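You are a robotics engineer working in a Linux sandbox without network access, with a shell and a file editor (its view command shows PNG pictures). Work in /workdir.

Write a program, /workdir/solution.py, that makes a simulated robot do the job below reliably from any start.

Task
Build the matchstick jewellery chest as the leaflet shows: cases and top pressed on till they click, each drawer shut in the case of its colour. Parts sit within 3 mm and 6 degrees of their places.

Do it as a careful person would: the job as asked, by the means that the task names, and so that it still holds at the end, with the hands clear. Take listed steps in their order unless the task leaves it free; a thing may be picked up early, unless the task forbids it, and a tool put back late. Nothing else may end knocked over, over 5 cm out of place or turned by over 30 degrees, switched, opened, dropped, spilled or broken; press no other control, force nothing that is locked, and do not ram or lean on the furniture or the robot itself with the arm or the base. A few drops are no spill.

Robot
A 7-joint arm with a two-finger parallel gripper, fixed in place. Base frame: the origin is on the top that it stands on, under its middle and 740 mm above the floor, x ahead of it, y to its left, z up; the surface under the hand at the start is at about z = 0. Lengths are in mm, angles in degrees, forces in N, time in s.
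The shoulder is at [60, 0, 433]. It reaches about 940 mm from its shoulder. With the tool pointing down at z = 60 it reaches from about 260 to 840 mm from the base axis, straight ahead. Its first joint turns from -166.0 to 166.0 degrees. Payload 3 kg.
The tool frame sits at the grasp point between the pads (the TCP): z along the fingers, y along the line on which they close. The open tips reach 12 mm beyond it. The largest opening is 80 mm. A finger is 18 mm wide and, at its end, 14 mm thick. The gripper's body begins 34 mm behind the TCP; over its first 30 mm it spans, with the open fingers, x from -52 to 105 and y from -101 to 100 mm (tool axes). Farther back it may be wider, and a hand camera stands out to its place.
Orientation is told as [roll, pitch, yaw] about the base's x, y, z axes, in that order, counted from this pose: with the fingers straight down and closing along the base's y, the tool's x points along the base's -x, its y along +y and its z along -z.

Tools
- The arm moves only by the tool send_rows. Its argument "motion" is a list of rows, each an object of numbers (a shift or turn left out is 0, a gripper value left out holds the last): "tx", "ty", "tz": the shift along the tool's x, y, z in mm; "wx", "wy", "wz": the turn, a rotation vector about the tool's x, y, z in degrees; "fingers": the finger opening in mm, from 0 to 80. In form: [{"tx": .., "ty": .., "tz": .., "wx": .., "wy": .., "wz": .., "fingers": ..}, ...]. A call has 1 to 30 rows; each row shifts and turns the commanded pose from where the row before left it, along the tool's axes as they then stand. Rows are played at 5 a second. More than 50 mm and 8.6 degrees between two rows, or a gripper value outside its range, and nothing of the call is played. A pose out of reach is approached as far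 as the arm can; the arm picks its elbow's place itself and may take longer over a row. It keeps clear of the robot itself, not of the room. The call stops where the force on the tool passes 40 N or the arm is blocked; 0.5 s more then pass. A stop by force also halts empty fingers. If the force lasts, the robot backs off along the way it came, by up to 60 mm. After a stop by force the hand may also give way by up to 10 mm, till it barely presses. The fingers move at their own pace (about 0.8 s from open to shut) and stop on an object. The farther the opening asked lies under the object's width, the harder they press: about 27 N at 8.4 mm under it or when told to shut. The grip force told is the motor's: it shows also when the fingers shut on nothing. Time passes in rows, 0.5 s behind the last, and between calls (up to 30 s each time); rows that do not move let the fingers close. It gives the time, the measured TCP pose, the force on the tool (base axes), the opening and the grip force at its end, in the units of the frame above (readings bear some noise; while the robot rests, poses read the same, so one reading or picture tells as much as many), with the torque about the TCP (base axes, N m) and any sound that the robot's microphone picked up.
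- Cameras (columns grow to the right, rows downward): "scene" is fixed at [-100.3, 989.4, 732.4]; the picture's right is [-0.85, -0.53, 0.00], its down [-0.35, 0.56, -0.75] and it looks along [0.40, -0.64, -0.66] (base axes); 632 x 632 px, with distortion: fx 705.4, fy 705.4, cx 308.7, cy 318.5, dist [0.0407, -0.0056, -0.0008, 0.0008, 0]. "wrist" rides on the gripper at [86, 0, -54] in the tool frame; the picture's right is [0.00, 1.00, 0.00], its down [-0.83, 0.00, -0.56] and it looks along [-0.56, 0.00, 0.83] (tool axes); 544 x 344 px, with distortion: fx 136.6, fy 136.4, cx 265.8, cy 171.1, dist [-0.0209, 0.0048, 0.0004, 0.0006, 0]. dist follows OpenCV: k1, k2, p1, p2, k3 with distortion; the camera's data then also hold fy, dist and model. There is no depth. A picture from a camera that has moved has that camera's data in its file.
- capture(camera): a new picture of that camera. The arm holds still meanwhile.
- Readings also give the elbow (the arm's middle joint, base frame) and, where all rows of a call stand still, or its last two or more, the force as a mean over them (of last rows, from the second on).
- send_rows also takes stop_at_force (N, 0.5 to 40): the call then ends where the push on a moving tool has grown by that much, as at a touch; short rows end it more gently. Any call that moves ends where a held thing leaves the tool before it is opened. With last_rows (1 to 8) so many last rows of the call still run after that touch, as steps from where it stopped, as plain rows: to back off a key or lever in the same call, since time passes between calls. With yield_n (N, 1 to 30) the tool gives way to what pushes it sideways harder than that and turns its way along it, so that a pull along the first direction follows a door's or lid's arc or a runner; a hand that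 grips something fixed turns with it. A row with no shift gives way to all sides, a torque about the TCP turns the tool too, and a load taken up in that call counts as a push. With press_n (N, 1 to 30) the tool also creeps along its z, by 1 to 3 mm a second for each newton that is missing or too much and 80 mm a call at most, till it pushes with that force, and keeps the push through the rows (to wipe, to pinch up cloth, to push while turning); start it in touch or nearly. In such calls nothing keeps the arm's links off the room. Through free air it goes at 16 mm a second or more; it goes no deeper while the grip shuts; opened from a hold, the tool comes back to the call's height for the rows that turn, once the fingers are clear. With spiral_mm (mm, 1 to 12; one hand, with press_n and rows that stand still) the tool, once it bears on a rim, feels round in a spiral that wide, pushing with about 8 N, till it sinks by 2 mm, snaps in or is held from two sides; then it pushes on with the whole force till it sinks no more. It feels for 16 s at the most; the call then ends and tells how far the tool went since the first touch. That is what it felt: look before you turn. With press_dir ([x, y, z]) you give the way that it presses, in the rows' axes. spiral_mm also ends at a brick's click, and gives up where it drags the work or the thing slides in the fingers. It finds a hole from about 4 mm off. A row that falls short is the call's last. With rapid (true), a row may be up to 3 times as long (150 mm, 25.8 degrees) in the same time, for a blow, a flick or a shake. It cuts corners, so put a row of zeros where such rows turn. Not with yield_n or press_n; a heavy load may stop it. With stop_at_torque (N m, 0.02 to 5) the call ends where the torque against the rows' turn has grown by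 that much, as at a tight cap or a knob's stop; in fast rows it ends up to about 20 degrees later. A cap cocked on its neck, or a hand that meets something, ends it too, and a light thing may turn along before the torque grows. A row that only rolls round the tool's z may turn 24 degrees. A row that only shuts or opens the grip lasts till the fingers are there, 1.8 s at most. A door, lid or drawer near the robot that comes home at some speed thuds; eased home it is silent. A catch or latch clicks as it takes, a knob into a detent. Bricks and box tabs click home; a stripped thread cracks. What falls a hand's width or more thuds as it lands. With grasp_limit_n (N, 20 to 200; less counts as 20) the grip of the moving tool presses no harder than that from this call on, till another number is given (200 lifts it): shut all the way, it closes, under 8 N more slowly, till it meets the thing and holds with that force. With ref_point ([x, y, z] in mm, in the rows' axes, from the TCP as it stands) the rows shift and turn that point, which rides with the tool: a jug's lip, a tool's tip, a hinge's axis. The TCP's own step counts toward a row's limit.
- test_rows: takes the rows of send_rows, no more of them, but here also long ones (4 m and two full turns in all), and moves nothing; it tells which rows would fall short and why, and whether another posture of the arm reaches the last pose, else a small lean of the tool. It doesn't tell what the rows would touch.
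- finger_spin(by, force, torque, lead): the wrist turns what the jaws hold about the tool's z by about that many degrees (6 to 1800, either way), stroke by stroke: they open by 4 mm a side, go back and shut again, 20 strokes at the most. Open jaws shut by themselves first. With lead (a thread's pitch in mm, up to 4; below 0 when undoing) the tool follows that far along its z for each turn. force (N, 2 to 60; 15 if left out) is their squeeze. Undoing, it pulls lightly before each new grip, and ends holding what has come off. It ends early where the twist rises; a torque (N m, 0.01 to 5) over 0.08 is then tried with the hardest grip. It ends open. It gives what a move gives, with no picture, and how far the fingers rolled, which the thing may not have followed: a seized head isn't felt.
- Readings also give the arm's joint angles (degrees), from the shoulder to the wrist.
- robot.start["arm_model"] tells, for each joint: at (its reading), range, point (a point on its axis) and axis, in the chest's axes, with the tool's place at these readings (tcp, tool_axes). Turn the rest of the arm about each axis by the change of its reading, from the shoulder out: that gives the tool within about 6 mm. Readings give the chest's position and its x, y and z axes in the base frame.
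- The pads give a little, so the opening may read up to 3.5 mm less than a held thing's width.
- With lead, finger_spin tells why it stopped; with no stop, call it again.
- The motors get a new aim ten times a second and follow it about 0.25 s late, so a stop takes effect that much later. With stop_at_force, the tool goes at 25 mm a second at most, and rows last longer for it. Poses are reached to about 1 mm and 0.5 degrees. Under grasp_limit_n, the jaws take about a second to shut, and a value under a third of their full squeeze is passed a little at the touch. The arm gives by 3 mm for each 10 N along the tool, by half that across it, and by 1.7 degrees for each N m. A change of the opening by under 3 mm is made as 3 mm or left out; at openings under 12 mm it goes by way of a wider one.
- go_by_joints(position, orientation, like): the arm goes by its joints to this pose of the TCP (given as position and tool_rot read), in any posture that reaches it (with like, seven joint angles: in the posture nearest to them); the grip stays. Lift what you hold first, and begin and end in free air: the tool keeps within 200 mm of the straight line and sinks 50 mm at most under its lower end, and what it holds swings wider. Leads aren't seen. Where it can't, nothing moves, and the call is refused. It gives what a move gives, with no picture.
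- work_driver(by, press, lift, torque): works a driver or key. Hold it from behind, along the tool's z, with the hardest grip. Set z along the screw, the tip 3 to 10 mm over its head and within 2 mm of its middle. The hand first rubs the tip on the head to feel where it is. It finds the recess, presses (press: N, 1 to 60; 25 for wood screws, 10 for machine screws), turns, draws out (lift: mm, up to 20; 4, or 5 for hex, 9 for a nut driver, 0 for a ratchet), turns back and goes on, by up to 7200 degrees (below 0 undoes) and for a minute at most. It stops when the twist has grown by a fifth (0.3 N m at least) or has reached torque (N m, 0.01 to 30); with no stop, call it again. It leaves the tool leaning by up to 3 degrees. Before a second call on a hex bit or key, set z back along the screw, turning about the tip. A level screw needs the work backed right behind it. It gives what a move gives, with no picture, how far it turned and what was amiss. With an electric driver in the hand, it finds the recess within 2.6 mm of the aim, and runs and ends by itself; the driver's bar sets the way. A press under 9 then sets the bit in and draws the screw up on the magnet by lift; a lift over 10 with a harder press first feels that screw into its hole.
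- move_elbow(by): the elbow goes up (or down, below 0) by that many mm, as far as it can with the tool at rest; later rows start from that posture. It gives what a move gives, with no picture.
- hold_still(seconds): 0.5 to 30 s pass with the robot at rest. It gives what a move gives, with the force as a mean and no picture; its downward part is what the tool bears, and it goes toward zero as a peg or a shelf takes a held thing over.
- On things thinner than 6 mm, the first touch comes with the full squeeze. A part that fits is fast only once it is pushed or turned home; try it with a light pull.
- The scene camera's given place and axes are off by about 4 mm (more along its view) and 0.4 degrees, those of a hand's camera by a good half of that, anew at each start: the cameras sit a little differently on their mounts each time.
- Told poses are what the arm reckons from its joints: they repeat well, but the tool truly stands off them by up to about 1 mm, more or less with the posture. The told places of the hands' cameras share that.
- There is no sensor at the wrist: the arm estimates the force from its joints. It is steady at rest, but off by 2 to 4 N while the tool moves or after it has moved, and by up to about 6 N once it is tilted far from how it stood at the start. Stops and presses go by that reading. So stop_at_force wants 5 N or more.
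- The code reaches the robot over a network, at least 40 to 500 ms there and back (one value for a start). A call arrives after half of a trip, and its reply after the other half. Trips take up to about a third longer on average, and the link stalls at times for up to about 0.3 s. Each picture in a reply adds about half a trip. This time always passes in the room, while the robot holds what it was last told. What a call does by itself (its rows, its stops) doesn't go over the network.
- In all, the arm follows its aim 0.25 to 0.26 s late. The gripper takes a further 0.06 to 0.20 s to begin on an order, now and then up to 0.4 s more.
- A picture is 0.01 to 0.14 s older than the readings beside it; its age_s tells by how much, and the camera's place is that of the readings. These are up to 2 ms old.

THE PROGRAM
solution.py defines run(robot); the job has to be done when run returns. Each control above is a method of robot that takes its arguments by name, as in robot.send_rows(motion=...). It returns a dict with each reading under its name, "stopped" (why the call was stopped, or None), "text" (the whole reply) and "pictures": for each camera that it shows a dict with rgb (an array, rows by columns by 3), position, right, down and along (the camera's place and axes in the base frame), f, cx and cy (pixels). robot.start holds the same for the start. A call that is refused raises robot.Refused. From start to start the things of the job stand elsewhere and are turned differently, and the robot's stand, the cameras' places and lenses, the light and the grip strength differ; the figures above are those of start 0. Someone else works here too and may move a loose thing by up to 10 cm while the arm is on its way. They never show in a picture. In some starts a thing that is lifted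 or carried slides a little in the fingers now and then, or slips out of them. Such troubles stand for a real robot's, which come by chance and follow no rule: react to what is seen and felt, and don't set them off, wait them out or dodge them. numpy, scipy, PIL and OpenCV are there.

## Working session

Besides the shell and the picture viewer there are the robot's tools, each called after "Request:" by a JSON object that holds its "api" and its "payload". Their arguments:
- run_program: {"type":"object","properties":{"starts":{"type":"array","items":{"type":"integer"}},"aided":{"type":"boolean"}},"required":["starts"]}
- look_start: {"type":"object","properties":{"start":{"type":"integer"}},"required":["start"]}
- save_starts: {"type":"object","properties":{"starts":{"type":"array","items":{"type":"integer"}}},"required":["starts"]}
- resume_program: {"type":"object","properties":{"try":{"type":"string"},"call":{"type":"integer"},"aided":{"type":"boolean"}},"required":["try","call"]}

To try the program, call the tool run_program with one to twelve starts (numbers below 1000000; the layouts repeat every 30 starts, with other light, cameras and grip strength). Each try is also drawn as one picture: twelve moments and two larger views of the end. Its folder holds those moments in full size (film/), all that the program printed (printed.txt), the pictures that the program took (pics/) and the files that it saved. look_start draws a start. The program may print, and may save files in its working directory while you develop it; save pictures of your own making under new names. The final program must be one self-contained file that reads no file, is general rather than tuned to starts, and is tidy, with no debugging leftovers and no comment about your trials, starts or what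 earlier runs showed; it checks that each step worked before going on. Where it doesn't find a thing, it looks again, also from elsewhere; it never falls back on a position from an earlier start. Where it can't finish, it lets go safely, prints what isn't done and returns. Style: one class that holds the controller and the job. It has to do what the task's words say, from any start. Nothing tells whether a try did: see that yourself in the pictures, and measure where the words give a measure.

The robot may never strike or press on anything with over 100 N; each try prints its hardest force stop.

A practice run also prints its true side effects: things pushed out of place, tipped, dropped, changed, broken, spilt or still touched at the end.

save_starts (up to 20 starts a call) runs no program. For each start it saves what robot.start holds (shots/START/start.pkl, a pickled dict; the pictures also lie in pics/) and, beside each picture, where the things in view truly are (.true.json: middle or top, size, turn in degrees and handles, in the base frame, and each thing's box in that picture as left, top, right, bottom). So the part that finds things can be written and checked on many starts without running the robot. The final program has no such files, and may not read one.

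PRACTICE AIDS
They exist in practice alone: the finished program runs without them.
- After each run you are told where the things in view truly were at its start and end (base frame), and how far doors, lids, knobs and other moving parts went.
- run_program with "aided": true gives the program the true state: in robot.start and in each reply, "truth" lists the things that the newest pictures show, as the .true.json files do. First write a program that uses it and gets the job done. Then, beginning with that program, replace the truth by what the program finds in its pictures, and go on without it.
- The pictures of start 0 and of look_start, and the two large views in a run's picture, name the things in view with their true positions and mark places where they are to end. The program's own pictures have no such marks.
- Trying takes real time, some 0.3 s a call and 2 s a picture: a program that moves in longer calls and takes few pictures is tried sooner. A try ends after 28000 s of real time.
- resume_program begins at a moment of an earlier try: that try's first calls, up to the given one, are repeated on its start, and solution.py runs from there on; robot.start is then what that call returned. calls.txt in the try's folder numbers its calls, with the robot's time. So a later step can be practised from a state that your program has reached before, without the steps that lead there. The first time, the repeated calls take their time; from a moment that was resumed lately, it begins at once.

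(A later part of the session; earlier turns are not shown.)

```bash
cd /workdir/dev/v2 && sed -n 520,830p job.py
```

```text
        return sorted(finds, key=lambda find: -find[0])

    def found(self, name, pose):
        del self.lost[name]
        self.loose[name] = pose
        if name == 'mirror' and self.holder is None:
            self.holder = pose

    def find(self, views, names, least=0.95):
        """Looks in the first picture for missing parts that stand upright on the board."""
        for rating, pose, name in self.finds(views, [name for name in names if name in self.lost], False):
            if (rating > least and name in self.lost and room_for(name, pose, self.boxes()) > -5
                    and self.shows(views[0], name, pose)):
                self.found(name, pose)

    def survey(self, view, skip=None):
        """Checks that the loose parts which the picture shows still lie where they did."""
        for name, pose in list(self.loose.items()):
            if name != skip and self.plain(self.setting(view, name), name, pose) and not self.shows(view, name, pose):
                self.lost[name] = self.loose.pop(name)

    def look_down_on(self, spot, heights=(190, 250, 330), aside=(0, 0)):
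        """A list with a picture of the spot from over it or from aside, empty if the arm does not get there."""
        poses = [tool((0, 0, 0), heading(self.board) + yaw, pitch) for yaw in (0, 180, 90, -90) for pitch in (14, 0)]
        poses.sort(key=lambda pose: abs(self.angles(shifted(pose, spot))[0] - self.angles(self.pose)[0]))
        for height, pose in itertools.product(heights, poses):
            pose = shifted(pose, np.r_[spot[:2] + aside, BOARD_TOP + height] - pose[:3, :3] @ CAMERA)
            _, down, along = moved(inv(pose @ self.mount), spot)
            if -0.85 < down / along < 0.4 and self.comfort([pose], self.opening + 25) > 0.9 and self.travel(pose):
                view = self.picture()
                self.survey(view)
                return [view]
        return []

    def look_round(self, name, pose):
        """Pictures of a part from its four sides, taken as they are asked for."""
        middle, level = moved(pose, MODELS[name]['middle']), frame(yaw=heading(pose))
        heights = np.add((130, 170, 230, 310), max(20, middle[2] - BOARD_TOP))
        for way in ((1, 0), (0, 1), (-1, 0), (0, -1)):
            yield from self.look_down_on(middle, heights, 110 * level[:2, :2] @ way)

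    def examine(self, name, hint):
        """Looks at a likely find from all sides. Keeps the missing parts that are surely there, and gives the other finds."""
        views = list(self.look_round(name, hint))
        while True:
            finds = [(rating - 0.3 * (sum(self.plain(self.setting(view), name, pose) for view in views) < 2), pose, name)
                     for rating, pose, name in self.finds(views, self.lost, True, 4)]
            rating, pose, name = max(finds, key=lambda find: find[0], default=(0, hint, name))
            if rating < 1.1 or not beside(pose, [hint]):
                return finds
            self.found(name, pose)

    def track_down(self, name):
        """Looks for a part that fell or was moved, and for all others that are missing, as they may be in the way."""
        last, examined, doubtful = self.lost[name][:3, 3], [], []
        spots = [last, *moved(self.board, np.r_[OVER_BOARD, ROUND_BOARD])]
        for spot in sorted(spots, key=lambda spot: norm((spot - last)[:2])):
            if self.time > self.begun + SECONDS_PER_PART:
                raise TimeoutError(f'the search for the {name} takes too long')
            hints = self.finds(self.look_down_on(spot), self.lost, True)
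            while hints := [(rating, pose, which) for rating, pose, which in hints
                            if rating > 0.75 + 0.025 * len(examined) and which in self.lost and not beside(pose, examined)]:
                examined.append(hints[0][1])
                finds = self.examine(hints[0][2], hints[0][1])
                doubtful += [(rating - 0.15 * beside(pose, self.failed_grips), pose) for rating, pose, which in finds
                             if rating > 0.88 and which == name and beside(pose, examined[-1:])]
                hints = finds + hints
            if not self.lost:
                return
        if name in self.lost and doubtful:
            self.found(name, max(doubtful, key=lambda find: find[0])[1])
        if name in self.lost:
            raise RuntimeError(f'the {name} is not in sight')

    def take_stock(self, views):
        """Finds all parts on the board, the mirror and the cones last as bits of the others may look like them."""
        for v in (-220, 220):
            views = self.look_down_on(moved(self.board, np.array([30, v, 0]))) + views
        parts = list(SEATS)
        for names in (parts[1:-3], parts[-3:-2], parts[-2:]):
            for least, first in itertools.product((1.15, 0.95), range(len(views))):
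                self.find(views[first:] + views[:first], names, least)
            for spot in moved(self.board, OVER_BOARD):
                if self.lost.keys() & names:
                    views = self.look_down_on(spot) + views
                    self.find(views, names)

    def see_held(self, view):
        """Finds how the held part sits in the fingers, and tells whether it has neither sunk nor swung."""
        view, model = self.setting(view, self.held), MODELS[self.held]
        about, pose = frame(self.pose[:3, 3], heading(self.pose)), self.pose @ self.in_hand
        askew = np.degrees(np.arccos(min(1, np.abs(self.in_hand[1, :3]).max())))

        def fitted(start, ahead, down, swing, reach, tries):
            spread = (ahead, 0.3 + askew / 10, down, 0.2 + askew / 3, swing, 0.3)
            fit = search(view, model, start, about, spread, reach, tries)
            return {**fit, 'score': fit['score'] * resemblance(view, model, fit['pose'][None])[0]}

        lowest = 1 if kind(self.held) == 'cone' else corners(self.held, pose)[:, 2].max() - fingertips(self.pose, 0)
        starts = [shifted(pose, (0, 0, -drop)) for drop in np.arange(0, max(1, lowest), 10)]
        steady = fitted(pose, 0.6, 0.3, 0.4, 5, 2)
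        sunk = max((fitted(start, 0.6, 5, 0.7, 14, 5) for start in starts), key=score)
        starts = [sunk['pose'], *starts[:1 if sunk['support'] > 0.45 else None]]
        swung = max((fitted(start, 3, 6, 8, 20, 6) for start in starts), key=score)
        if apart(swung['pose'], steady['pose']) > 3:
            swung = max(swung, fitted(swung['pose'], 3, 4, 6, 12, 6), key=score)
        doubts = ((sunk, 1.12 if 3 < (pose - sunk['pose'])[2, 3] < 12 else 1.25), (swung, 1.38))
        others = [{**fit, 'score': min(fit['score'] / doubt, fit['score'] - 0.5)} for fit, doubt in doubts
                  if kind(self.held) != 'cone' or fit['support'] > 0.5]
        if apart(self.in_hand, self.as_taken) > 2.5:
            others.append(fitted(self.pose @ self.as_taken, 0.6, 0.3, 0.4, 5, 2))
        fit = max([steady, *others], key=score)
        self.in_hand = inv(self.pose) @ fit['pose']
        return apart(fit['pose'], pose) < 2.5

    def see_chest(self, view):
        """Finds the chest in its cleats, and gives its pose, which is not kept if it leans."""
        names = [name for name in self.built if kind(name) in ('foot', 'case', 'top')]
        view, model = self.setting(view, *names), joined(*((MODELS[name], SEATS[name]) for name in names))
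        level = frame((*self.foot[:2, 3], self.board[2, 3]), heading(self.foot))
        upright = search(view, model, level, level, (1, 1, 0.4, 0.08, 0.08, 1), 6, 2)
        leaning = search(view, model, level, level, (2, 2, 2, 2, 3, 2), 14, 3)
        if leaning['score'] > 1.15 * upright['score'] + 2 and leaning['support'] > max(0.28, upright['support']):
            return leaning['pose']
        if upright['support'] > 0.22:
            self.foot = upright['pose']
        return self.foot

    def see_both(self):
        """Looks at the held part and the chest; tells whether the one sits as it did and the other stands upright."""
        view = self.picture()
        steady = self.see_held(view)
        return tilt(self.see_chest(view)) < 1 and steady

    def see_placed(self, name, view):
        """Where a part that was put on the chest lies, counted from its seat, or None if it is not seen there."""
        seat = self.see_chest(view) @ SEATS[name]
        view, model = self.setting(view, name), MODELS[name]
        if kind(name) == 'drawer':
            model = shape(model['solids'][-1])
            knob = max((seat @ frame((x, 0, 0)) for x in range(-30, 2)), key=lambda pose: vividness(view, model, pose))
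            fit = refine([view], model, knob, seat, (1.5, 0.5, 0.3, 0, 0, 0), knob)
        else:
            fit = search(view, model, seat, seat, (1.5, 1.5, 1, 0, 0, 0) if kind(name) == 'cone' else (1, 1, 2, 1, 1, 1), 12, 4)
        if fit['support'] < 0.15 or resemblance(view, model, fit['pose'][None])[0] < 0.3:
            return None
        return inv(seat) @ fit['pose']

    # ---- taking and putting down

    def hover(self, name, pose, grasp):
        """The pose just over the part from which the fingers slide down along its sides to grasp."""
        grip = inv(pose) @ grasp
        side = pose[:3, np.abs(grip[:2, 1]).argmax()]
        up = (0, 0, 1) - side * side[2]
        return shifted(grasp, up / up[2] * (corners(name, pose)[:, 2].max() + 9 - fingertips(grasp, span(name, grip))))

    def fits_at(self, name, pose, grip):
        grasp = pose @ grip
        if grasp[2, 2] > -0.2 or abs(grasp[2, 1]) > 0.75:
            return -1
        return self.comfort(blend(grasp, self.hover(name, pose, grasp), (0, 0.33, 0.67, 1)), span(name, grip), name)

    def fits_seat(self, name, grip):
        seat = self.foot @ SEATS[name]
        if kind(name) == 'drawer':
            return self.comfort([seat @ frame((x, 0, 0)) @ grip for x in (-24, -50, -75)], span(name, grip), name)
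        if kind(name) in CLICKING and grip[2, 2] > -0.74:
            return -1
        return self.comfort([shifted(seat @ grip, (0, 0, z)) for z in (0, 25)], span(name, grip), name)

    def grips(self, name, pose, table=GRIPS):
        """Ways to hold the part where it lies, as (cost, pose, grip), with the grip in the part's frame."""
        ideal, yaws, anchors = table.get(kind(name), (0, {}, {}))
        level = corners(name, pose)[:, 2].min() + (3 if tilt(pose) < 45 else 1.5)
        leans = (0, 7, -7, 13, -13) if kind(name) == 'case' and table is GRIPS else (0,)
        for twin, yaw, anchor, pitch, lean in itertools.product(twins(name, pose), yaws, anchors, range(-180, 180, 10), leans):
            grip = tool(anchor, yaw, ideal + pitch, lean)
            if (twin @ grip)[2, 2] > -0.3 or abs((twin @ grip)[2, 1]) > 0.7:
                continue
            for _ in range(2):
                grip[2, 3] += max(0, 3 - fingertips(grip, span(name, grip))) * (grip[2, 2] < 0.1)
                grip[:3, 3] += max(0, level - fingertips(twin @ grip, span(name, grip))) * twin[2, :3]
            if kind(name) != 'cone' or moved(inv(grip), CONE_WAIST)[2] < 12:
                yield abs(pitch) / 25 + yaws[yaw] + anchors[anchor] + abs(lean) / 3, twin, grip

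    def choose_grip(self, name, options, usable):
        """The best of the ways to take a loose part, among those with a grip that usable rates above 0."""
        best, least = None, np.inf
        for cost, pose, grip in sorted(options, key=lambda option: option[0]):
            if cost >= least:
                break
            cost += (0, 3, np.inf)[min(2, sum(apart(pose @ grip, failed) < 15 for failed in self.failed_grips))]
            cost += abs(self.angles(pose @ grip)[3]) / 400 + max(0, 8 - self.bend((pose @ grip)[None])[0][0]) / 12
            comfort = self.fits_at(name, pose, grip) if cost < least else 0
            comfort = min(comfort, usable(grip)) if comfort > 0 else 0
            if comfort > 0 and cost + 3 * (1 - comfort) < least:
                best, least = (pose, grip), cost + 3 * (1 - comfort)
        return best

    def final_grip(self, name, pose):
        """A way to take the part with which it can go straight to its seat."""
        options = [(0, pose, DRAWER_GRIP)] * int(tilt(pose) < 10) if kind(name) == 'drawer' else self.grips(name, pose)
        return self.choose_grip(name, options, lambda grip: self.fits_seat(name, grip))

    def interim_grip(self, name):
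        """A way to take the part with which it can be put down elsewhere, upright if that can be."""
        options = [option for table in (GRIPS, INTERIM_GRIPS) for option in self.grips(name, self.loose[name], table)]
        for places in self.free_places(name):
            choice = self.choose_grip(name, options,
                                      lambda grip: any(self.fits_at(name, place, grip) > 0.7 for place in places))
            if choice:
                return choice
        return None

    def take(self, name, expected, grip, just_seen):
        """Takes the part with this grip. Gives False if a closer look or the fingers show that it lies otherwise."""
        self.loose[name] = expected
        if not self.travel(self.hover(name, expected, expected @ grip)):
            return False
        self.fingers(span(name, grip))
        view = self.picture()
        pose = self.locate([self.setting(view, name)], name, expected)[1]
        if self.shows(view, name, pose):
            self.loose[name] = pose
        elif not just_seen:
            self.lost[name] = self.loose.pop(name)
        self.survey(view, name)
        self.find([view], self.lost)
        pose = self.loose.get(name)
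        if pose is None or apart(pose, expected) > 12 or self.fits_at(name, pose, grip) <= 0:
            return False
        grasp = pose @ grip
        hover = self.hover(name, pose, grasp)
        self.failed_grips.append(grasp)
        self.move(hover)
        self.lost[name] = self.loose.pop(name)
        self.move(shifted(grasp, (0, 0, 3)), 5, stop_at_force=9)
        self.settle(grasp, 0.6)
        self.fingers(0)
        if abs(self.opening - width(name, grip)) > 3.5:
            self.fingers(span(name, grip))
            self.move(hover, 5)
            return False
        self.failed_grips.pop()
        del self.lost[name]
        self.held, self.in_hand = name, shifted(inv(grip), (inv(self.pose) @ grasp)[:3, 3] * (1, 0, 1))
        self.clicked, self.as_taken, self.taken_from = False, self.in_hand, pose
        self.move(hover, 5)
        return True

    def holding_at(self, place):
        return place @ inv(self.in_hand)

    def let_go(self):
        name, self.held = self.held, None
        self.fingers(span(name, inv(self.in_hand)))

    def free_places(self, name):
        """Lists of poses on the board in which to put the part down, those that help most toward its seat first."""
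        final = DRAWER_GRIP if kind(name) == 'drawer' else min(self.grips(name, HERE), key=lambda option: option[0])[2]
        spots = [self.board @ frame((u, v, 0)) for u in (-66, 0, 70) for v in (150, 190, 230, 270, -150, -210, -270)]
        room = [room_for(name, spot, self.obstacles(name)[2:]) for spot in spots]
        upright = [spot for spot, gap in zip(spots, room) if gap > 15 and self.fits_at(name, spot, final) > 0.7]
        roomy = [spot for spot, gap in zip(spots, room) if gap > 40]
        any_way = [spot @ frame(yaw=yaw) for spot in roomy[:2] + roomy[4::3]
                   for yaw in self.random.permutation(range(0, 360, 90))]
        on_end = [spot @ resting(name, *tilts) for spot in any_way for tilts in STEADY_ENDS[kind(name)]]
        if name != 'mirror':
            yield from (upright, any_way)
        if kind(name) in ('mirror', 'cone'):
            yield [place for place in on_end if self.final_grip(name, place)]
        yield from (on_end, upright)

    def free_place(self, name):
        grip = inv(self.in_hand)
        places = (place for places in self.free_places(name) for place in places if self.fits_at(name, place, grip) > 0.5)
        return next(places, self.taken_from)

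    def set_on(self, place):
        """Lowers the held part to a place and lets go, unless it meets something well above. Tells whether it let go."""
        name, goal, start = self.held, self.holding_at(place), self.aim
        try:
            self.move(shifted(goal, (0, 0, 2)), 5, stop_at_force=9)
            self.move(shifted(goal, (0, 0, -0.5)), 2)
            self.loose[name] = place
        except RuntimeError:
            if self.pose[2, 3] > goal[2, 3] + 12 or self.slipped():
                self.unreached.append(start)
                self.move(start)
                return False
            self.lost[name] = place
        self.let_go()
        self.move(self.hover(name, place, self.pose))
        return True

    def put_down(self):
        """Puts the held part on a free place, or else back where it was, to be taken otherwise."""
        name = self.held
        for attempt in range(8):
            place = self.free_place(name) if attempt < 6 else self.taken_from
            back = place is self.taken_from
            if back:
                self.failed_grips.append(self.holding_at(place))
            if self.travel(self.hover(name, place, self.holding_at(place))):
                view = self.picture()
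                self.see_held(view)
                self.survey(view)
                self.find([view], self.lost)
                free = room_for(name, place, self.boxes()) > (-5 if back else 10)
                if free and (back or self.fits_at(name, place, inv(self.in_hand)) > 0) and self.set_on(place):
```

```bash
cd /workdir/dev/v2 && sed -n 830,1090p job.py
```

```text
                if free and (back or self.fits_at(name, place, inv(self.in_hand)) > 0) and self.set_on(place):
                    return
        raise RuntimeError(f'no room to put the {name} down')

    def pushes(self, name):
        """Ways to push a loose part over the board, as (merit, where the shut fingers start, how they shift)."""
        pose, things = self.loose[name], self.things(name)
        middle, points = moved(pose, MODELS[name]['middle']), corners(name, pose)
        floor, room = points[:, 2].min(), room_for(name, pose, things)
        low = floor + max(1.5, 0.8 * (middle[2] - floor) - 7)
        stances = list(itertools.product(range(0, 360, 45), (0, 20, -20, 40, 58), (low, low + 10), (0, 9, -9)))
        for bearing, length in itertools.product(range(0, 360, 15), (35, 80, 140)):
            way, across = frame(yaw=heading(self.board) + bearing)[:3, :2].T
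            rooms = [room_for(name, shifted(pose, share * length * way), things) for share in (0.1, 0.3, 0.5, 0.75, 1)]
            u, v, _ = moved(inv(self.board), middle + length * way)
            if min(rooms) < min(room, 3) - 1.5 or floor > BOARD_TOP - 5 and not (-95 < u < 160 and abs(v) < 315):
                continue
            behind = middle + (((points - middle) @ way).min() - 24) * way
            for yaw, pitch, level, side in stances:
                start = tool(behind + side * across, heading(self.board) + yaw, pitch)
                start[2, 3] += level - fingertips(start, 0)
                path = [shifted(start, by) for by in ((0, 0, 0), (length + 10) * way / 2, (length + 10) * way, (0, 0, 50))]
                landing = self.clearance(np.array([start, path[-1]]), [box(*BOUNDS[kind(name)], pose)], 0).min()
                if level < points[:, 2].max() - 3 and landing > 1.5 and (comfort := self.comfort(path, 0, name)) > 0:
                    merit = min(rooms[-1], 50) + 20 * comfort - abs(pitch) / 10 - abs(side) - level + low
                    yield merit, start, (length + 10) * way

    def push_clear(self, name):
        """Pushes a part that the fingers cannot get round to where there is more room."""
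        pushes = sorted(self.pushes(name), key=lambda push: self.random.uniform(0, 8) - push[0])
        self.fingers(0)
        for _, start, shift in pushes[:8]:
            if self.travel(shifted(start, (0, 0, 50))):
                self.lost[name] = self.loose.pop(name)
                self.move(start, 5, stop_at_force=9)
                self.move(shifted(start, shift), 5, stop_at_force=9)
                self.move(shifted(start, 0.9 * shift + (0, 0, 3)), 5)
                self.move(shifted(self.aim, (0, 0, 50)))
                return
        self.lost[name] = self.loose.pop(name)
        raise RuntimeError(f'no way to get at the {name}')

    def fetch(self, name):
        """Gets the part into the hand, held as its seat needs it."""
        for _ in range(8):
            missed = name in self.lost
            if missed:
                self.track_down(name)
            final = self.final_grip(name, self.loose[name])
            choice = final or self.interim_grip(name)
            if not choice:
                self.push_clear(name)
            elif self.take(name, *choice, missed):
                if final:
                    return
                self.put_down()
        raise RuntimeError(f'no way to take the {name}')

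    # ---- the job

    def line_up(self, name, offset):
        """Brings the held part to an offset from its seat, till a new look agrees."""
        out = -self.foot[:3, 0] if kind(name) == 'drawer' else self.foot[:3, 2]
        for _ in range(5):
            if self.fits_seat(name, inv(self.in_hand)) <= 0:
                break
            target = self.foot @ SEATS[name] @ frame(offset)
            if apart(self.holding_at(target), self.aim) > 7:
                short = 15 - (self.pose @ self.in_hand - target)[:3, 3] @ out
                if short > 1:
                    self.move(shifted(self.aim, short * out), 8)
                self.move(shifted(self.holding_at(target), 15 * out), 8)
            self.settle(self.holding_at(target))
            if self.clicked or self.see_both():
                return
        raise RuntimeError(f'the {name} cannot be lined up with its seat')

    def bring(self, name, offset):
        if not self.travel(self.holding_at(self.foot @ SEATS[name] @ frame(offset))):
            raise RuntimeError(f'no way to the seat of the {name}')
        if not self.see_both():
            self.see_both()

    def push_down(self, force, free):
        """Lowers the tool till something clicks or it bears force more than free."""
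        for _ in range(24):
            if self.clicked or self.force[2] - free > force:
                break
            self.nudge((0, 0, -1.5))

    def lower_in(self, name):
        """Feels the held part into its seat, and presses a case or the top home."""
        depth = DEPTHS[kind(name)]
        self.bring(name, (0, 0, STAND_OFFS[kind(name)]))
        step = 0.8 if name == 'mirror' else 1.4
        for x, y in ((0, 0), (0, 0), (1, 0), (-1, 0), (0, 1), (0, -1), (2, 0), (-2, 0), (1, 1), (-1, -1), (1, -1), (-1, 1)):
            self.line_up(name, (0, 0, depth + 4))
            goal = self.holding_at(self.foot @ SEATS[name] @ frame((step * x, step * y, 0)))
            if not self.clicked:
                self.settle(shifted(goal, (0, 0, depth + 1.5)))
            free = self.force[2]
            self.push_down(7, free)
            if self.clicked or self.pose[2, 3] - goal[2, 3] < 0.6 * depth:
                self.push_down(21 if kind(name) in CLICKING else 0, free)
                self.nudge((0, 0, self.pose[2, 3] - self.aim[2, 3]))
                if self.clicked or self.see_held(self.picture()):
                    return
            self.move(shifted(self.pose, (0, 0, 4)), 4)
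        raise RuntimeError(f'the {name} does not find its seat')

    def press_home(self, name):
        """Presses on the middle of a part with shut fingers."""
        over = self.foot @ SEATS[name] @ tool((0, 0, 54), heading(self.pose) - heading(self.foot))
        if not self.travel(over):
            return
        self.fingers(0)
        self.move(shifted(over, (0, 0, -3 if kind(name) == 'case' else -22)), 6)
        self.push_down(32, self.force[2])
        self.move(over, 6)
        self.fingers(66)

    def leave_on_seat(self, name):
        self.let_go()
        self.built.append(name)
        self.move(self.hover(name, self.foot @ SEATS[name], self.pose), 8)

    def put_on(self, name):
        if name not in self.built:
            self.fetch(name)
            self.lower_in(name)
            self.leave_on_seat(name)
        views = itertools.chain([self.picture()], self.look_round(name, self.foot @ SEATS[name]))
        offsets = (self.see_placed(name, view) for view in views)
        if not any(self.clicked or offset is not None and norm(offset[:3, 3]) < 3 for offset in offsets):
            self.built.remove(name)
            self.lost[name] = self.foot @ SEATS[name]
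            raise RuntimeError(f'the {name} is not on its seat')
        if not self.clicked and kind(name) in CLICKING:
            self.press_home(name)
            if not self.clicked:
                raise RuntimeError(f'the {name} does not click')

    def at_knob(self, name, x, z=9.5):
        return self.foot @ SEATS[name] @ tool((x, 0, z), 180, 60)

    def shut(self, name):
        """Pushes a drawer by its knob till it is seen shut."""
        self.fingers(0)
        for stop in (-53.5, -52.5, -51.5):
            self.move(self.at_knob(name, -78), 10)
            self.move(self.at_knob(name, stop - 4), 3)
            self.settle(self.at_knob(name, stop))
            self.move(self.at_knob(name, -78, 15), 10)
            offset = self.see_placed(name, self.picture())
            if offset is not None and offset[0, 3] > -1.3:
                return
        raise RuntimeError(f'the {name} does not shut')

    def feed(self, name, offset):
        """Moves the held drawer on to an offset from its seat, and tells whether it got there or pushed the chest."""
        self.move(self.holding_at(self.foot @ SEATS[name] @ frame(offset)), 2)
        view = self.picture()
        steady = self.see_held(view)
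        reached = inv(self.see_chest(view) @ SEATS[name]) @ self.pose @ self.in_hand
        return steady and reached[0, 3] > offset[0] - 2.3

    def slide_in(self, name):
        self.fetch(name)
        self.bring(name, (-74, 0, 14))
        for y, z in ((0, 1.3), (0, 1.3), (0, 0.7), (0, 1.9), (0.8, 1.3), (-0.8, 1.3), (0, 2.5)):
            self.line_up(name, (-56.5, y, z))
            self.settle(self.holding_at(self.foot @ SEATS[name] @ frame((-55, y, z))), 0.35)
            if self.feed(name, (-46.5, y, z)) and self.feed(name, (-40, y, z)):
                break
            self.draw_out(name)
            self.see_both()
        else:
            raise RuntimeError(f'the {name} does not go into its case')
        self.move(self.holding_at(self.foot @ SEATS[name] @ frame((-20, 0, 1))), 3)
        self.let_go()
        self.built.append(name)
        self.move(self.at_knob(name, -78, 12), 10)

    def put_in(self, name):
        if name not in self.built:
            self.slide_in(name)
        self.shut(name)

    def draw_out(self, name):
        depth = (inv(self.foot @ SEATS[name]) @ self.pose @ self.in_hand)[0, 3]
        self.move(shifted(self.pose, self.foot[:3, 0] * (-62 - depth)), 3)

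    def recover(self, name):
        """Gets the hand free after something went wrong."""
        self.note(self.robot.hold_still(seconds=1))
        self.aim = self.pose
        at_case = self.held and kind(name) == 'drawer' and apart(self.holding_at(self.foot @ SEATS[name]), self.pose) < 60
        if self.slipped():
            self.lost[name], self.held = self.pose @ self.in_hand, None
        if self.held and self.clicked:
            self.leave_on_seat(name)
        elif self.held:
            if at_case:
                self.draw_out(name)
            else:
                self.move(shifted(self.pose, (0, 0, 20)), 5)
            self.put_down()
            if name in self.loose:
                self.lost[name] = self.loose.pop(name)
        elif at_case:
            self.fingers(54)
            self.move(self.at_knob(name, -78, 15), 10)
            if self.see_placed(name, self.picture()) is not None:
                del self.lost[name]
                self.built.append(name)
        else:
            self.fingers(min(80, self.opening + 13))
            self.move(shifted(self.pose, (0, 0, 35)), 8)

    def fit_part(self, name):
        self.failed_grips, self.unreached, self.begun = [], [], self.time
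        for attempt in range(6):
            try:
                if attempt:
                    self.recover(name)
                return self.put_in(name) if kind(name) == 'drawer' else self.put_on(name)
            except (RuntimeError, self.robot.Refused) as trouble:
                print(f'Trouble: {trouble}.')
        raise RuntimeError(f'the {name} could not be fitted')

    def withdraw(self):
        """Sets down what is still held on whatever lies under it, and lifts the hand clear."""
        with contextlib.suppress(RuntimeError, self.robot.Refused):
            if self.held:
                self.move(shifted(self.pose, (0, 0, -self.pose[2, 3])), 5, stop_at_force=7)
        with contextlib.suppress(RuntimeError, self.robot.Refused):
            if self.held:
                self.let_go()
            self.move(shifted(self.pose, (0, 0, 60)))

    def build(self):
        to_do = list(SEATS)[1:]
        try:
            self.find_board()
            self.lost = dict.fromkeys(to_do, self.board)
            self.take_stock(self.calibrate())
            while to_do:
                self.fit_part(to_do[0])
                del to_do[0]
            print('The chest is built.')
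        except (RuntimeError, TimeoutError, self.robot.Refused) as trouble:
            print(f'Stopped, as {trouble}. Not done: {", ".join(to_do)}.')
        finally:
            self.withdraw()


def run(robot):
    ChestBuilder(robot).build()
```

```bash
cd /workdir/dev/v2 && cat geo.py vis.py
```

```text
"""Builds the matchstick jewellery chest: four cases, the top, four drawers, the mirror and two ring cones.

Every part is found by fitting its shape to pictures of the hand's camera. Poses are 4 x 4 matrices in the base frame,
lengths are in mm, angles in degrees and forces in N.
"""
import contextlib
import itertools

import cv2
import numpy as np
from numpy.linalg import inv, norm
from scipy.sparse import csr_matrix
from scipy.sparse.csgraph import dijkstra
from scipy.spatial import cKDTree
from scipy.spatial.transform import Rotation


# ---- poses and boxes

def frame(position=(0, 0, 0), yaw=0, pitch=0, roll=0):
    pose = np.eye(4)
    pose[:3, :3] = Rotation.from_euler('xyz', [roll, pitch, yaw], degrees=True).as_matrix()
    pose[:3, 3] = position
    return pose


DOWN = np.diag([-1.0, 1.0, -1.0, 1.0])


def tool(position, yaw=0, pitch=0, roll=0):
    return frame(position, yaw, pitch, roll) @ DOWN


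def shifted(pose, by):
    pose = pose.copy()
    pose[:3, 3] += by
    return pose


def heading(pose):
    return np.degrees(np.arctan2(-pose[0, 1], pose[1, 1]))


def turn_between(a, b):
    return Rotation.from_matrix(a[:3, :3].T @ b[:3, :3]).as_rotvec(degrees=True)


def blend(a, b, shares):
    poses = np.tile(np.eye(4), (len(shares), 1, 1))
    poses[:, :3, 3] = a[:3, 3] + np.outer(shares, b[:3, 3] - a[:3, 3])
    turns = Rotation.from_rotvec(np.outer(shares, turn_between(a, b)), degrees=True)
    poses[:, :3, :3] = a[:3, :3] @ turns.as_matrix()
    return poses


def rows_through(poses):
    rows = []
    for a, b in zip(poses, poses[1:]):
        values = [*(a[:3, :3].T @ (b[:3, 3] - a[:3, 3])), *turn_between(a, b)]
        rows.append(dict(zip(('tx', 'ty', 'tz', 'wx', 'wy', 'wz'), map(float, values))))
    return rows


def box(x, y, z, pose=np.eye(4)):
    spans = np.array([x, y, z], float)
    return pose @ frame(spans.mean(1)), np.abs(spans[:, 1] - spans[:, 0]) / 2


def gaps(poses_a, halves_a, poses_b, halves_b):
    """Clearances between two broadcast sets of boxes, by their separating axes."""
    turn_a = np.swapaxes(poses_a[..., :3, :3], -1, -2)
    turn = turn_a @ poses_b[..., :3, :3]
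    size = np.abs(turn)
    shift = (turn_a @ (poses_b[..., :3, 3] - poses_a[..., :3, 3])[..., None])[..., 0]
    faces_a = np.abs(shift) - halves_a - (size * halves_b[..., None, :]).sum(-1)
    faces_b = np.abs((turn * shift[..., None]).sum(-2)) - halves_b - (size * halves_a[..., None]).sum(-2)
    i, j = [1, 2, 0], [2, 0, 1]
    edges = (np.abs(shift[..., j, None] * turn[..., i, :] - shift[..., i, None] * turn[..., j, :])
             - halves_a[..., i, None] * size[..., j, :] - halves_a[..., j, None] * size[..., i, :]
             - halves_b[..., None, i] * size[..., j] - halves_b[..., None, j] * size[..., i])
    edges = np.where(size < 0.999, edges / np.sqrt(np.maximum(1 - turn ** 2, 1e-6)), -np.inf)
    return np.maximum(np.maximum(faces_a.max(-1), faces_b.max(-1)), edges.max((-1, -2)))


from geo import *


# ---- shapes made of convex solids, and how to find them in pictures

COLOURS = ('red', 'green', 'blue', 'yellow')
TINTS = {'room': (170, 170, 170), 'hand': (150, 150, 150), 'mat': (55, 58, 62), 'glass': (45, 47, 50),
         'wood': (179, 122, 66), 'sticks': (114, 80, 44), 'pale': (175, 132, 78), 'brown': (95, 55, 31), 'dark': (28, 19, 11),
         'felt': (60, 15, 12), 'red': (120, 25, 16), 'green': (30, 70, 24), 'blue': (24, 36, 95), 'yellow': (160, 122, 25)}
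STUFF = {name: k for k, name in enumerate(TINTS)}
PAINT = np.array(list(TINTS.values()), float)
GLEAMING = np.array(list({**TINTS, 'glass': (220, 220, 220)}.values()), float)


def moved(pose, points):
    return points @ pose[:3, :3].T + pose[:3, 3]


def prism(stuff, bottom, top):
    after = np.roll(bottom, -1, 0)
    axis = np.cross(bottom[1] - bottom[0], bottom[2] - bottom[1])
    normals = np.r_[np.cross(after - bottom, top - bottom), [-axis, axis]]
    normals /= norm(normals, axis=1, keepdims=True)
    offsets = (normals * np.r_[bottom, bottom[:1], top[:1]]).sum(1)
    edges = np.stack([np.r_[bottom, top, bottom], np.r_[after, np.roll(top, -1, 0), top]], 1)
    return np.c_[normals, offsets], edges, STUFF[stuff]


def block(stuff, x, y, z):
    (x0, x1), (y0, y1), z = (np.sort(s) if np.ndim(s) else (-s, s) for s in (x, y, z))
    return prism(stuff, *(np.array([(x0, y0, h), (x1, y0, h), (x1, y1, h), (x0, y1, h)], float) for h in z))


def turned(stuff, radii, z, pose=np.eye(4), sides=16):
    angles = np.arange(sides) * 2 * np.pi / sides
    return prism(stuff, *(moved(pose, np.c_[r * np.cos(angles), r * np.sin(angles), np.full(sides, h)])
                          for r, h in zip(radii, z)))


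def shape(*solids):
    planes, edges, stuffs = zip(*solids)
    counts = [len(p) for p in planes]
    edges = np.concatenate(edges)
    middle = (edges.min((0, 1)) + edges.max((0, 1))) / 2
    return {'planes': np.concatenate(planes), 'firsts': np.cumsum([0] + counts[:-1]), 'edges': edges,
            'solid': np.repeat(np.arange(len(counts)), counts), 'stuff': np.array(stuffs),
            'solids': solids, 'middle': middle, 'radius': norm(edges - middle, axis=2).max()}


def cast(bodies, origin, rays):
    """Depth, stuff, normal and body that each unit ray meets first."""
    depth, normal = np.full(len(rays), np.inf), np.zeros((len(rays), 3))
    stuff, body = np.zeros(len(rays), int), np.full(len(rays), -1)
    for k, (model, pose) in enumerate(bodies):
        middle = moved(pose, model['middle']) - origin
        near = np.flatnonzero(middle @ middle - np.maximum(rays @ middle, 0) ** 2 < model['radius'] ** 2)
        if not len(near):
            continue
        normals = model['planes'][:, :3] @ pose[:3, :3].T
        slope = rays[near] @ normals.T + 1e-12
        reach = (model['planes'][:, 3] - normals @ (origin - pose[:3, 3])) / slope
        entries = np.where(slope < 0, reach, -np.inf)
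        enter = np.maximum.reduceat(entries, model['firsts'], 1)
        leave = np.minimum.reduceat(np.where(slope > 0, reach, np.inf), model['firsts'], 1)
        enter[(enter > leave) | (enter < 0)] = np.inf
        first = enter.min(1) < depth[near] - 1e-6
        near, solid = near[first], enter[first].argmin(1)
        face = np.where(model['solid'] == solid[:, None], entries[first], -np.inf).argmax(1)
        depth[near], normal[near], stuff[near], body[near] = enter[first].min(1), normals[face], model['stuff'][solid], k
    return depth, stuff, normal, body


def develop(shot):
    lens = np.array([[shot['f'], 0, shot['cx']], [0, shot['fy'], shot['cy']], [0, 0, 1]])
    maps = cv2.initUndistortRectifyMap(lens, np.array(shot['dist']), None, lens, shot['rgb'].shape[1::-1], cv2.CV_32FC1)
    place = np.eye(4)
    place[:3, :3] = Rotation.from_matrix(np.array([shot['right'], shot['down'], shot['along']]).T).as_matrix()
    place[:3, 3] = shot['position']
    rgb = cv2.remap(shot['rgb'].astype(np.float32), *maps, cv2.INTER_CUBIC, borderMode=cv2.BORDER_REPLICATE)
    rgb = np.maximum(rgb, 0)
    return {'rgb': rgb, 'likeness': likeness(rgb), 'lens': lens, 'place': place, 'hand': place}


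def project(view, points):
    seen = moved(inv(view['place']), points) @ view['lens'].T
    return seen[..., :2] / np.maximum(seen[..., 2:], 1)


def within(view, pixels, margin=0):
    return ((pixels >= margin) & (pixels <= np.array(view['rgb'].shape[1::-1]) - 1 - margin)).all(-1)


def outline(view, model, pose, others):
    """Points on the visible edges of a body, the directions across them, their runs and the stuffs on both sides."""
    ends, origin = moved(pose, model['edges']), view['place'][:3, 3]
    counts = np.clip(np.rint(norm(np.diff(project(view, ends), axis=1)[:, 0], axis=1) / 1.5), 1, 240).astype(int)
    edge = np.repeat(np.arange(len(ends)), counts)
    share = (np.arange(len(edge)) - (np.cumsum(counts) - counts)[edge] + 0.5) / counts[edge]
    tangents = (ends[:, 1] - ends[:, 0])[edge]
    points = ends[edge, 0] + share[:, None] * tangents
    across, distance = unit(np.cross(tangents, points - origin)), norm(points - origin, axis=1)
    met = cast([(model, pose)] + others, origin, unit(np.r_[points - 0.04 * across, points + 0.04 * across] - origin))
    depth, stuff, normal, body = (a.reshape(2, len(edge), *a.shape[1:]) for a in met)
    keep = (((np.abs(depth - distance) < 0.6) & (body == 0)).any(0) & (depth > distance - 0.6).all(0)
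            & ((stuff[0] != stuff[1]) | ((normal[0] * normal[1]).sum(1) < 0.7) | (depth.max(0) > distance + 6))
            & (stuff != STUFF['hand']).all(0) & within(view, project(view, points), 3))
    marks = np.c_[edge, (share * np.ceil(counts / 8)[edge]).astype(int), stuff.T][keep]
    marks, run = np.unique(marks, axis=0, return_inverse=True)
    return points[keep], across[keep], run.ravel(), marks[:, 2:]


def unit(vectors):
    return vectors / (norm(vectors, axis=-1, keepdims=True) + 1e-9)


def steps_seen(view, model, pose, others, reach):
    """For each run of edge points: the offsets (pixels) and strengths of the colour steps that the picture shows near it."""
    points, across, run, stuffs = outline(view, model, pose, others)
    if not len(run):
        return None
    pixels = project(view, points)
    way = (project(view, points + 0.1 * across) - pixels) / 0.1
    offsets = np.arange(-reach - 1.25, reach + 1.3, 0.5)
    spots = (pixels[:, None] + offsets[:, None] * unit(way)[:, None]).astype(np.float32)
    counts = np.bincount(run)
    mean = csr_matrix((1 / counts[run], (run, np.arange(len(run)))))
    profile = (mean @ cv2.remap(view['rgb'], spots, None, cv2.INTER_CUBIC).reshape(len(run), -1)).reshape(len(counts), -1, 3)
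    change = profile[:, 3:] - profile[:, :-3]
    level = norm(profile[:, 3:] + profile[:, :-3], axis=2) / 2
    expected = unit(np.array([paint[stuffs[:, 1]] * shade - paint[stuffs[:, 0]]
                              for paint in (PAINT, GLEAMING) for shade in (0.55, 1, 1.8)]))
    step = np.maximum(np.einsum('rkc,src->srk', change, expected).max(0), 1e-3)
    before, here, after = step[:, :-2], step[:, 1:-1], step[:, 2:]
    peak = (here > before) & (here >= after)
    offsets = offsets[2:-3] + 0.25 + 0.25 * (after - before) / np.maximum(2 * here - before - after, 1e-6) * peak
    noise = 8 + 0.15 * level[:, 1:-1] + 12 / np.sqrt(counts)[:, None]
    contrast = here * (here / (norm(change, axis=2)[:, 1:-1] + 1e-2)) / noise
    return {'offsets': offsets, 'strengths': peak * contrast ** 2 / (1 + contrast ** 2), 'weights': np.minimum(counts / 8, 1),
            'rates': mean @ (np.c_[across, np.cross(points, across)] * norm(way, axis=1, keepdims=True))}


def levers(about):
    """The twist in the base frame that each shift (mm) and turn (degree) in the given frame makes."""
    turn = about[:3, :3] * np.radians(1)
    return np.block([[about[:3, :3], np.cross(about[:3, 3], turn.T).T], [np.zeros((3, 3)), turn]])


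def twist(values):
    pose = frame(values[:3])
    pose[:3, :3] = Rotation.from_rotvec(values[3:], degrees=True).as_matrix()
    return pose


def pull(seen, expected, width):
    """Each run's likeliest offset near the expected one, and its weight."""
    likely = seen['strengths'] * np.exp(-0.5 * ((seen['offsets'] - expected[:, None]) / width) ** 2)
    best = likely.argmax(1)[:, None]
    return np.take_along_axis(seen['offsets'], best, 1)[:, 0], likely.max(1) * seen['weights']


def refine(views, model, pose, about, spread, prior, reaches=(3, 2), mount=(0,) * 6):
    """Fits pose to the pictures. It may shift and turn in the frame about by spread, counted from prior."""
    scales = np.r_[spread, mount]
    start = inv(about) @ pose @ inv(prior) @ about
    state = np.r_[start[:3, 3], turn_between(np.eye(4), start), np.zeros(6)]
    for reach in reaches:
        here = about @ twist(state[:6])
        pose, found = here @ inv(about) @ prior, []
        for view in views:
            view = {**view, 'place': view['hand'] @ twist(state[6:]) @ inv(view['hand']) @ view['place']}
            seen = steps_seen(view, model, pose, view['others'], reach)
            if seen:
                seen['rates'] = seen['rates'] @ np.c_[levers(here), -levers(view['hand'])]
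                found.append(seen)
        if not found:
            return {'pose': pose, 'score': 0, 'support': 0, 'mount': np.eye(4)}
        seen = {key: np.concatenate([s[key] for s in found]) for key in ('offsets', 'strengths', 'weights', 'rates')}
        rates, change = seen['rates'] * scales, np.zeros(12)
        for width in np.linspace(reach / 2, reach / 3, 5):
            offsets, weights = pull(seen, rates @ change, width)
            normal = 2 * rates.T @ (rates * weights[:, None]) + np.eye(12)
            drift = state / np.maximum(scales, 1e-3) * (scales > 0)
            change = np.linalg.solve(normal, 2 * rates.T @ (weights * offsets) - drift)
        state = state + change * scales
    total = seen['weights'].sum()
    return {'pose': about @ twist(state[:6]) @ inv(about) @ prior, 'mount': twist(state[6:]),
            'score': weights.sum() - 0.15 * total, 'support': weights.sum() / total}


def search(view, model, pose, about, spread, reach, tries=6, draw=np.random.default_rng(0)):
    """The best fit among the likeliest poses within reach (pixels) of pose."""
    seeds = [pose]
    seen = steps_seen(view, model, pose, view['others'], reach)
    if seen:
        rates = seen['rates'] @ levers(about)
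        changes = draw.uniform(-1, 1, (6000, 6)) * spread * draw.uniform(0.3, 2, (6000, 1))
        grid = np.arange(-reach - 3, reach + 3.1, 0.5)
        table = np.stack([pull(seen, np.full(len(rates), offset), 1.2)[1] for offset in grid], 1)
        offsets = changes @ rates.T
        scores = table[np.arange(len(rates)), np.clip(np.rint(2 * (offsets - grid[0])), 0, len(grid) - 1).astype(int)].sum(1)
        for _ in range(tries):
            best = scores.argmax()
            seeds.append(about @ twist(changes[best]) @ inv(about) @ pose)
            scores[np.sqrt(((offsets - offsets[best]) ** 2).mean(1)) < 1.8] = -1
    return max((refine([view], model, seed, about, spread, pose, (4, 3, 2)) for seed in seeds), key=score)


def chroma(rgb):
    logs = np.log(rgb + 8)
    return logs[..., 0] - logs[..., 1] + 1j * (logs[..., 2] - logs[..., 1])


def likeness(rgb):
    """How much each pixel looks like each stuff, in per cent."""
    rgb = cv2.GaussianBlur(rgb, (0, 0), 0.6)
    red, green, blue = np.moveaxis(rgb, 2, 0)
    unclipped = green * np.minimum(1.25, (green / (blue + 1)) ** 0.7)
    rgb[..., 0] += np.clip((red - 225) / 20, 0, 1) * np.maximum(unclipped - red, 0)
    colour = chroma(rgb)
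    plain = colour[np.abs(colour) < 0.25]
    colour = colour - np.median(plain.real) - 1j * np.median(plain.imag)
    grey = np.exp(-0.5 * (np.abs(colour) / 0.16) ** 2)
    maps = []
    for name, tint in zip(TINTS, chroma(PAINT)):
        width = {'green': 0.5, 'blue': 0.6, 'red': 0.33, 'felt': 0.4, 'yellow': 0.17}.get(name, 0.24)
        hue = np.exp(-0.5 * (np.angle(colour * np.conj(tint)) / width) ** 2)
        maps.append(grey if abs(tint) < 0.2 else hue * (1 - grey))
    bright = np.log(rgb.mean(2) + 8)
    dark = np.clip(0.1 + np.percentile(bright, 15) - bright, 0, 0.7) / 0.7
    maps[STUFF['dark']] = np.maximum(dark, 0.15 * (1 - grey))
    maps[STUFF['sticks']] *= 1 - 0.6 * dark
    return np.rint(100 * np.array(maps)).astype(np.uint8)


def sprite(model, way):
    """Points on and around a body as seen from a direction, with their stuffs and weights."""
    if way not in model.setdefault('sprites', {}):
        toward = unit(np.array(way, float))
        side = unit(np.cross(toward, (0.01, 0.02, 1)))
        axes = np.array([side, np.cross(toward, side)])
        flat = (model['edges'][:, 0] - model['middle']) @ axes.T
        grid = np.mgrid[-1:1:60j, -1:1:60j].reshape(2, -1).T * (np.abs(flat).max(0) * 1.25 + 5)
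        origin = model['middle'] + 8 * model['radius'] * toward
        rays = unit(model['middle'] + grid @ axes - origin)
        depth, stuff, _, body = cast([(model, np.eye(4))], origin, rays)
        points = origin + rays * np.where(body < 0, 8 * model['radius'], depth)[:, None]
        gap = cKDTree(grid[body == 0]).query(grid)[0]
        stuff[(body < 0) & ((gap < 2) | (gap > 7))] = -1
        kinds, counts = np.unique(stuff[stuff >= 0], return_counts=True)
        counts = (1.6 * np.sqrt(counts)).astype(int)
        shuffled = np.random.default_rng(0).permutation(len(stuff))
        chosen = np.concatenate([shuffled[stuff[shuffled] == kind][:count] for kind, count in zip(kinds, counts)])
        weights = counts * np.where(kinds >= STUFF['red'], 2.5 if way[2] > -2 else 0.5, 1)
        model['sprites'][way] = points[chosen], stuff[chosen], counts, weights / weights.sum()
    return model['sprites'][way]


def resemblance(view, model, poses):
    to_camera = view['place'][:3, 3] - poses[:, :3, 3] - poses[:, :3, :3] @ model['middle']
    ways = np.rint(4 * unit(np.einsum('ni,nij->nj', to_camera, poses[:, :3, :3]))).astype(int)
    codes = ways @ (100, 10, 1)
    camera = view['lens'] @ inv(view['place'])[:3]
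    scores = np.zeros(len(poses))
    height, width = view['rgb'].shape[:2]
    for code in np.unique(codes):
        group = np.flatnonzero(codes == code)
        points, stuff, counts, weights = sprite(model, tuple(ways[group[0]]))
        x, y, z = np.moveaxis(np.float32(camera @ poses[group]) @ np.float32(np.c_[points, np.ones(len(points))].T), 1, 0)
        z = np.maximum(z, 1)
        x, y = np.clip(x / z + 0.5, 0, width - 1).astype(int), np.clip(y / z + 0.5, 0, height - 1).astype(int)
        means = np.add.reduceat(view['likeness'][stuff, y, x], np.cumsum(counts) - counts, 1, int) / (100 * counts)
        scores[group] = np.exp(np.log(0.1 + 0.9 * means) @ weights)
    return scores


def colours_at(view, points):
    return cv2.remap(view['rgb'], project(view, points)[None].astype(np.float32), None, cv2.INTER_LINEAR)[0]


def vividness(view, model, pose):
    """How strongly the picture shows the colour of a small, plain body where it would lie."""
    points = moved(pose, model['middle'] + 0.7 * (model['edges'][:, 0] - model['middle']))
    return (chroma(colours_at(view, points)) * np.conj(chroma(PAINT[model['stuff'][0]]))).real.mean()


def hunt(view, model, seeds, jitter, count, sway=0, settle=np.asarray, draw=np.random.default_rng(0)):
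    """The poses, slid, turned and swayed a little from the seeds, at which the picture looks most like the body."""
    if not len(seeds):
        return []
    scores = resemblance(view, model, seeds)
    best = []
    while len(best) < 3 * count and scores.max() > 0:
        best.append(seeds[scores.argmax()])
        scores[(norm(seeds[:, :3, 3] - best[-1][:3, 3], axis=1) < 4 * jitter)
               & ((seeds[:, :3, :3] * best[-1][:3, :3]).sum((1, 2)) > 2.6)] = 0
    best = np.array(best)
    for share in np.repeat((1, 0.6, 0.3), 3 if sway else 1):
        changes = draw.normal(0, share, (60, 5)) * (jitter, jitter, sway, sway, 6)
        changes[0] = 0
        trials = np.repeat(best[:, None], 60, 1)
        trials[..., :3, :3] = Rotation.from_rotvec(changes[:, 2:], degrees=True).as_matrix() @ trials[..., :3, :3]
        trials[..., :2, 3] += changes[:, :2]
        trials = settle(trials.reshape(-1, 4, 4))
        scores = resemblance(view, model, trials).reshape(len(best), 60)
        best = trials.reshape(-1, 60, 4, 4)[np.arange(len(best)), scores.argmax(1)]
    scores = scores.max(1)
    return [best[k] for k in np.argsort(-scores)[:count] if scores[k] > 0.45]


def score(fit):
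    return fit['score']


def spread_over(places, rests, turn):
    """Every resting pose at every place and every heading."""
    turned_rests = np.array([frame(yaw=yaw) @ rest for rest in rests for yaw in range(0, 360, turn)])
    poses = np.repeat(turned_rests[None], len(places), 0)
    poses[..., :3, 3] += places[:, None]
    return poses.reshape(-1, 4, 4)


def joined(*bodies):
    solids = []
    for model, pose in bodies:
        for planes, edges, stuff in model['solids']:
            normals = planes[:, :3] @ pose[:3, :3].T
            solids.append((np.c_[normals, planes[:, 3] + normals @ pose[:3, 3]], moved(pose, edges), stuff))
    return shape(*solids)


def among(view, others, hiding=()):
    """The view, with the pixels that the bodies in hiding account for made neutral."""
    mask = np.zeros(view['rgb'].shape[:2], np.uint8)
    for model, pose in hiding:
        for _, edges, _ in model['solids']:
            corners = np.clip(project(view, moved(pose, edges[:, 0])), -5000, 5000)
            cv2.fillConvexPoly(mask, cv2.convexHull(np.rint(corners).astype(np.int32)), 1)
    return {**view, 'others': others, 'mask': mask, 'unmasked': view['likeness'],
            'likeness': np.where(mask, np.uint8(30), view['likeness'])}


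def overlapping(view):
    """The view for a body that may lie in front of the known ones."""
    surroundings = np.where(view['mask'], np.uint8(60), view['unmasked'][:1])
    return {**view, 'likeness': np.r_[surroundings, view['unmasked'][1:]]}


def dropper(bodies, model, middle):
    """A function that lowers poses of the model near middle till they touch the bodies or level 0."""
    cells = np.mgrid[-300:301:3, -300:301:3, 0:1].reshape(3, -1).T + np.r_[middle[:2], 0]
    origin = np.r_[middle[:2], 1e5]
    rays = unit(cells - origin)
    ground = np.maximum(origin[2] + cast(bodies, origin, rays)[0] * rays[:, 2], 0).reshape(201, 201)
    starts, ends = model['edges'][:, 0], model['edges'][:, 1]
    hull = np.concatenate([starts + share * (ends - starts) for share in (0, 0.25, 0.5, 0.75)])
    hull = hull[np.unique(np.rint((hull - model['middle']) / 9), axis=0, return_index=True)[1]]

    def drop(poses):
        for batch in np.array_split(poses, 1 + len(poses) // 5000):
            x, y, z = np.moveaxis(batch[:, :3] @ np.c_[hull, np.ones(len(hull))].T, 1, 0)
            i, j = (np.clip((values - centre) / 3 + 100.5, 0, 200).astype(int) for values, centre in zip((x, y), middle))
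            batch[:, 2, 3] += (ground[i, j] - z).max(1)
        return poses

    return drop


def colourful(view, places, size):
    """Those places at which the picture shows something with colour that is not accounted for."""
    pixels = project(view, places)
    inside = within(view, pixels, 4)
    x, y = pixels[inside].astype(int).T
    colour = np.where(view['mask'], 0, 1 - view['likeness'][STUFF['room']] / 100)
    return places[inside][cv2.blur(colour, (size, size))[y, x] > 0.2]
```

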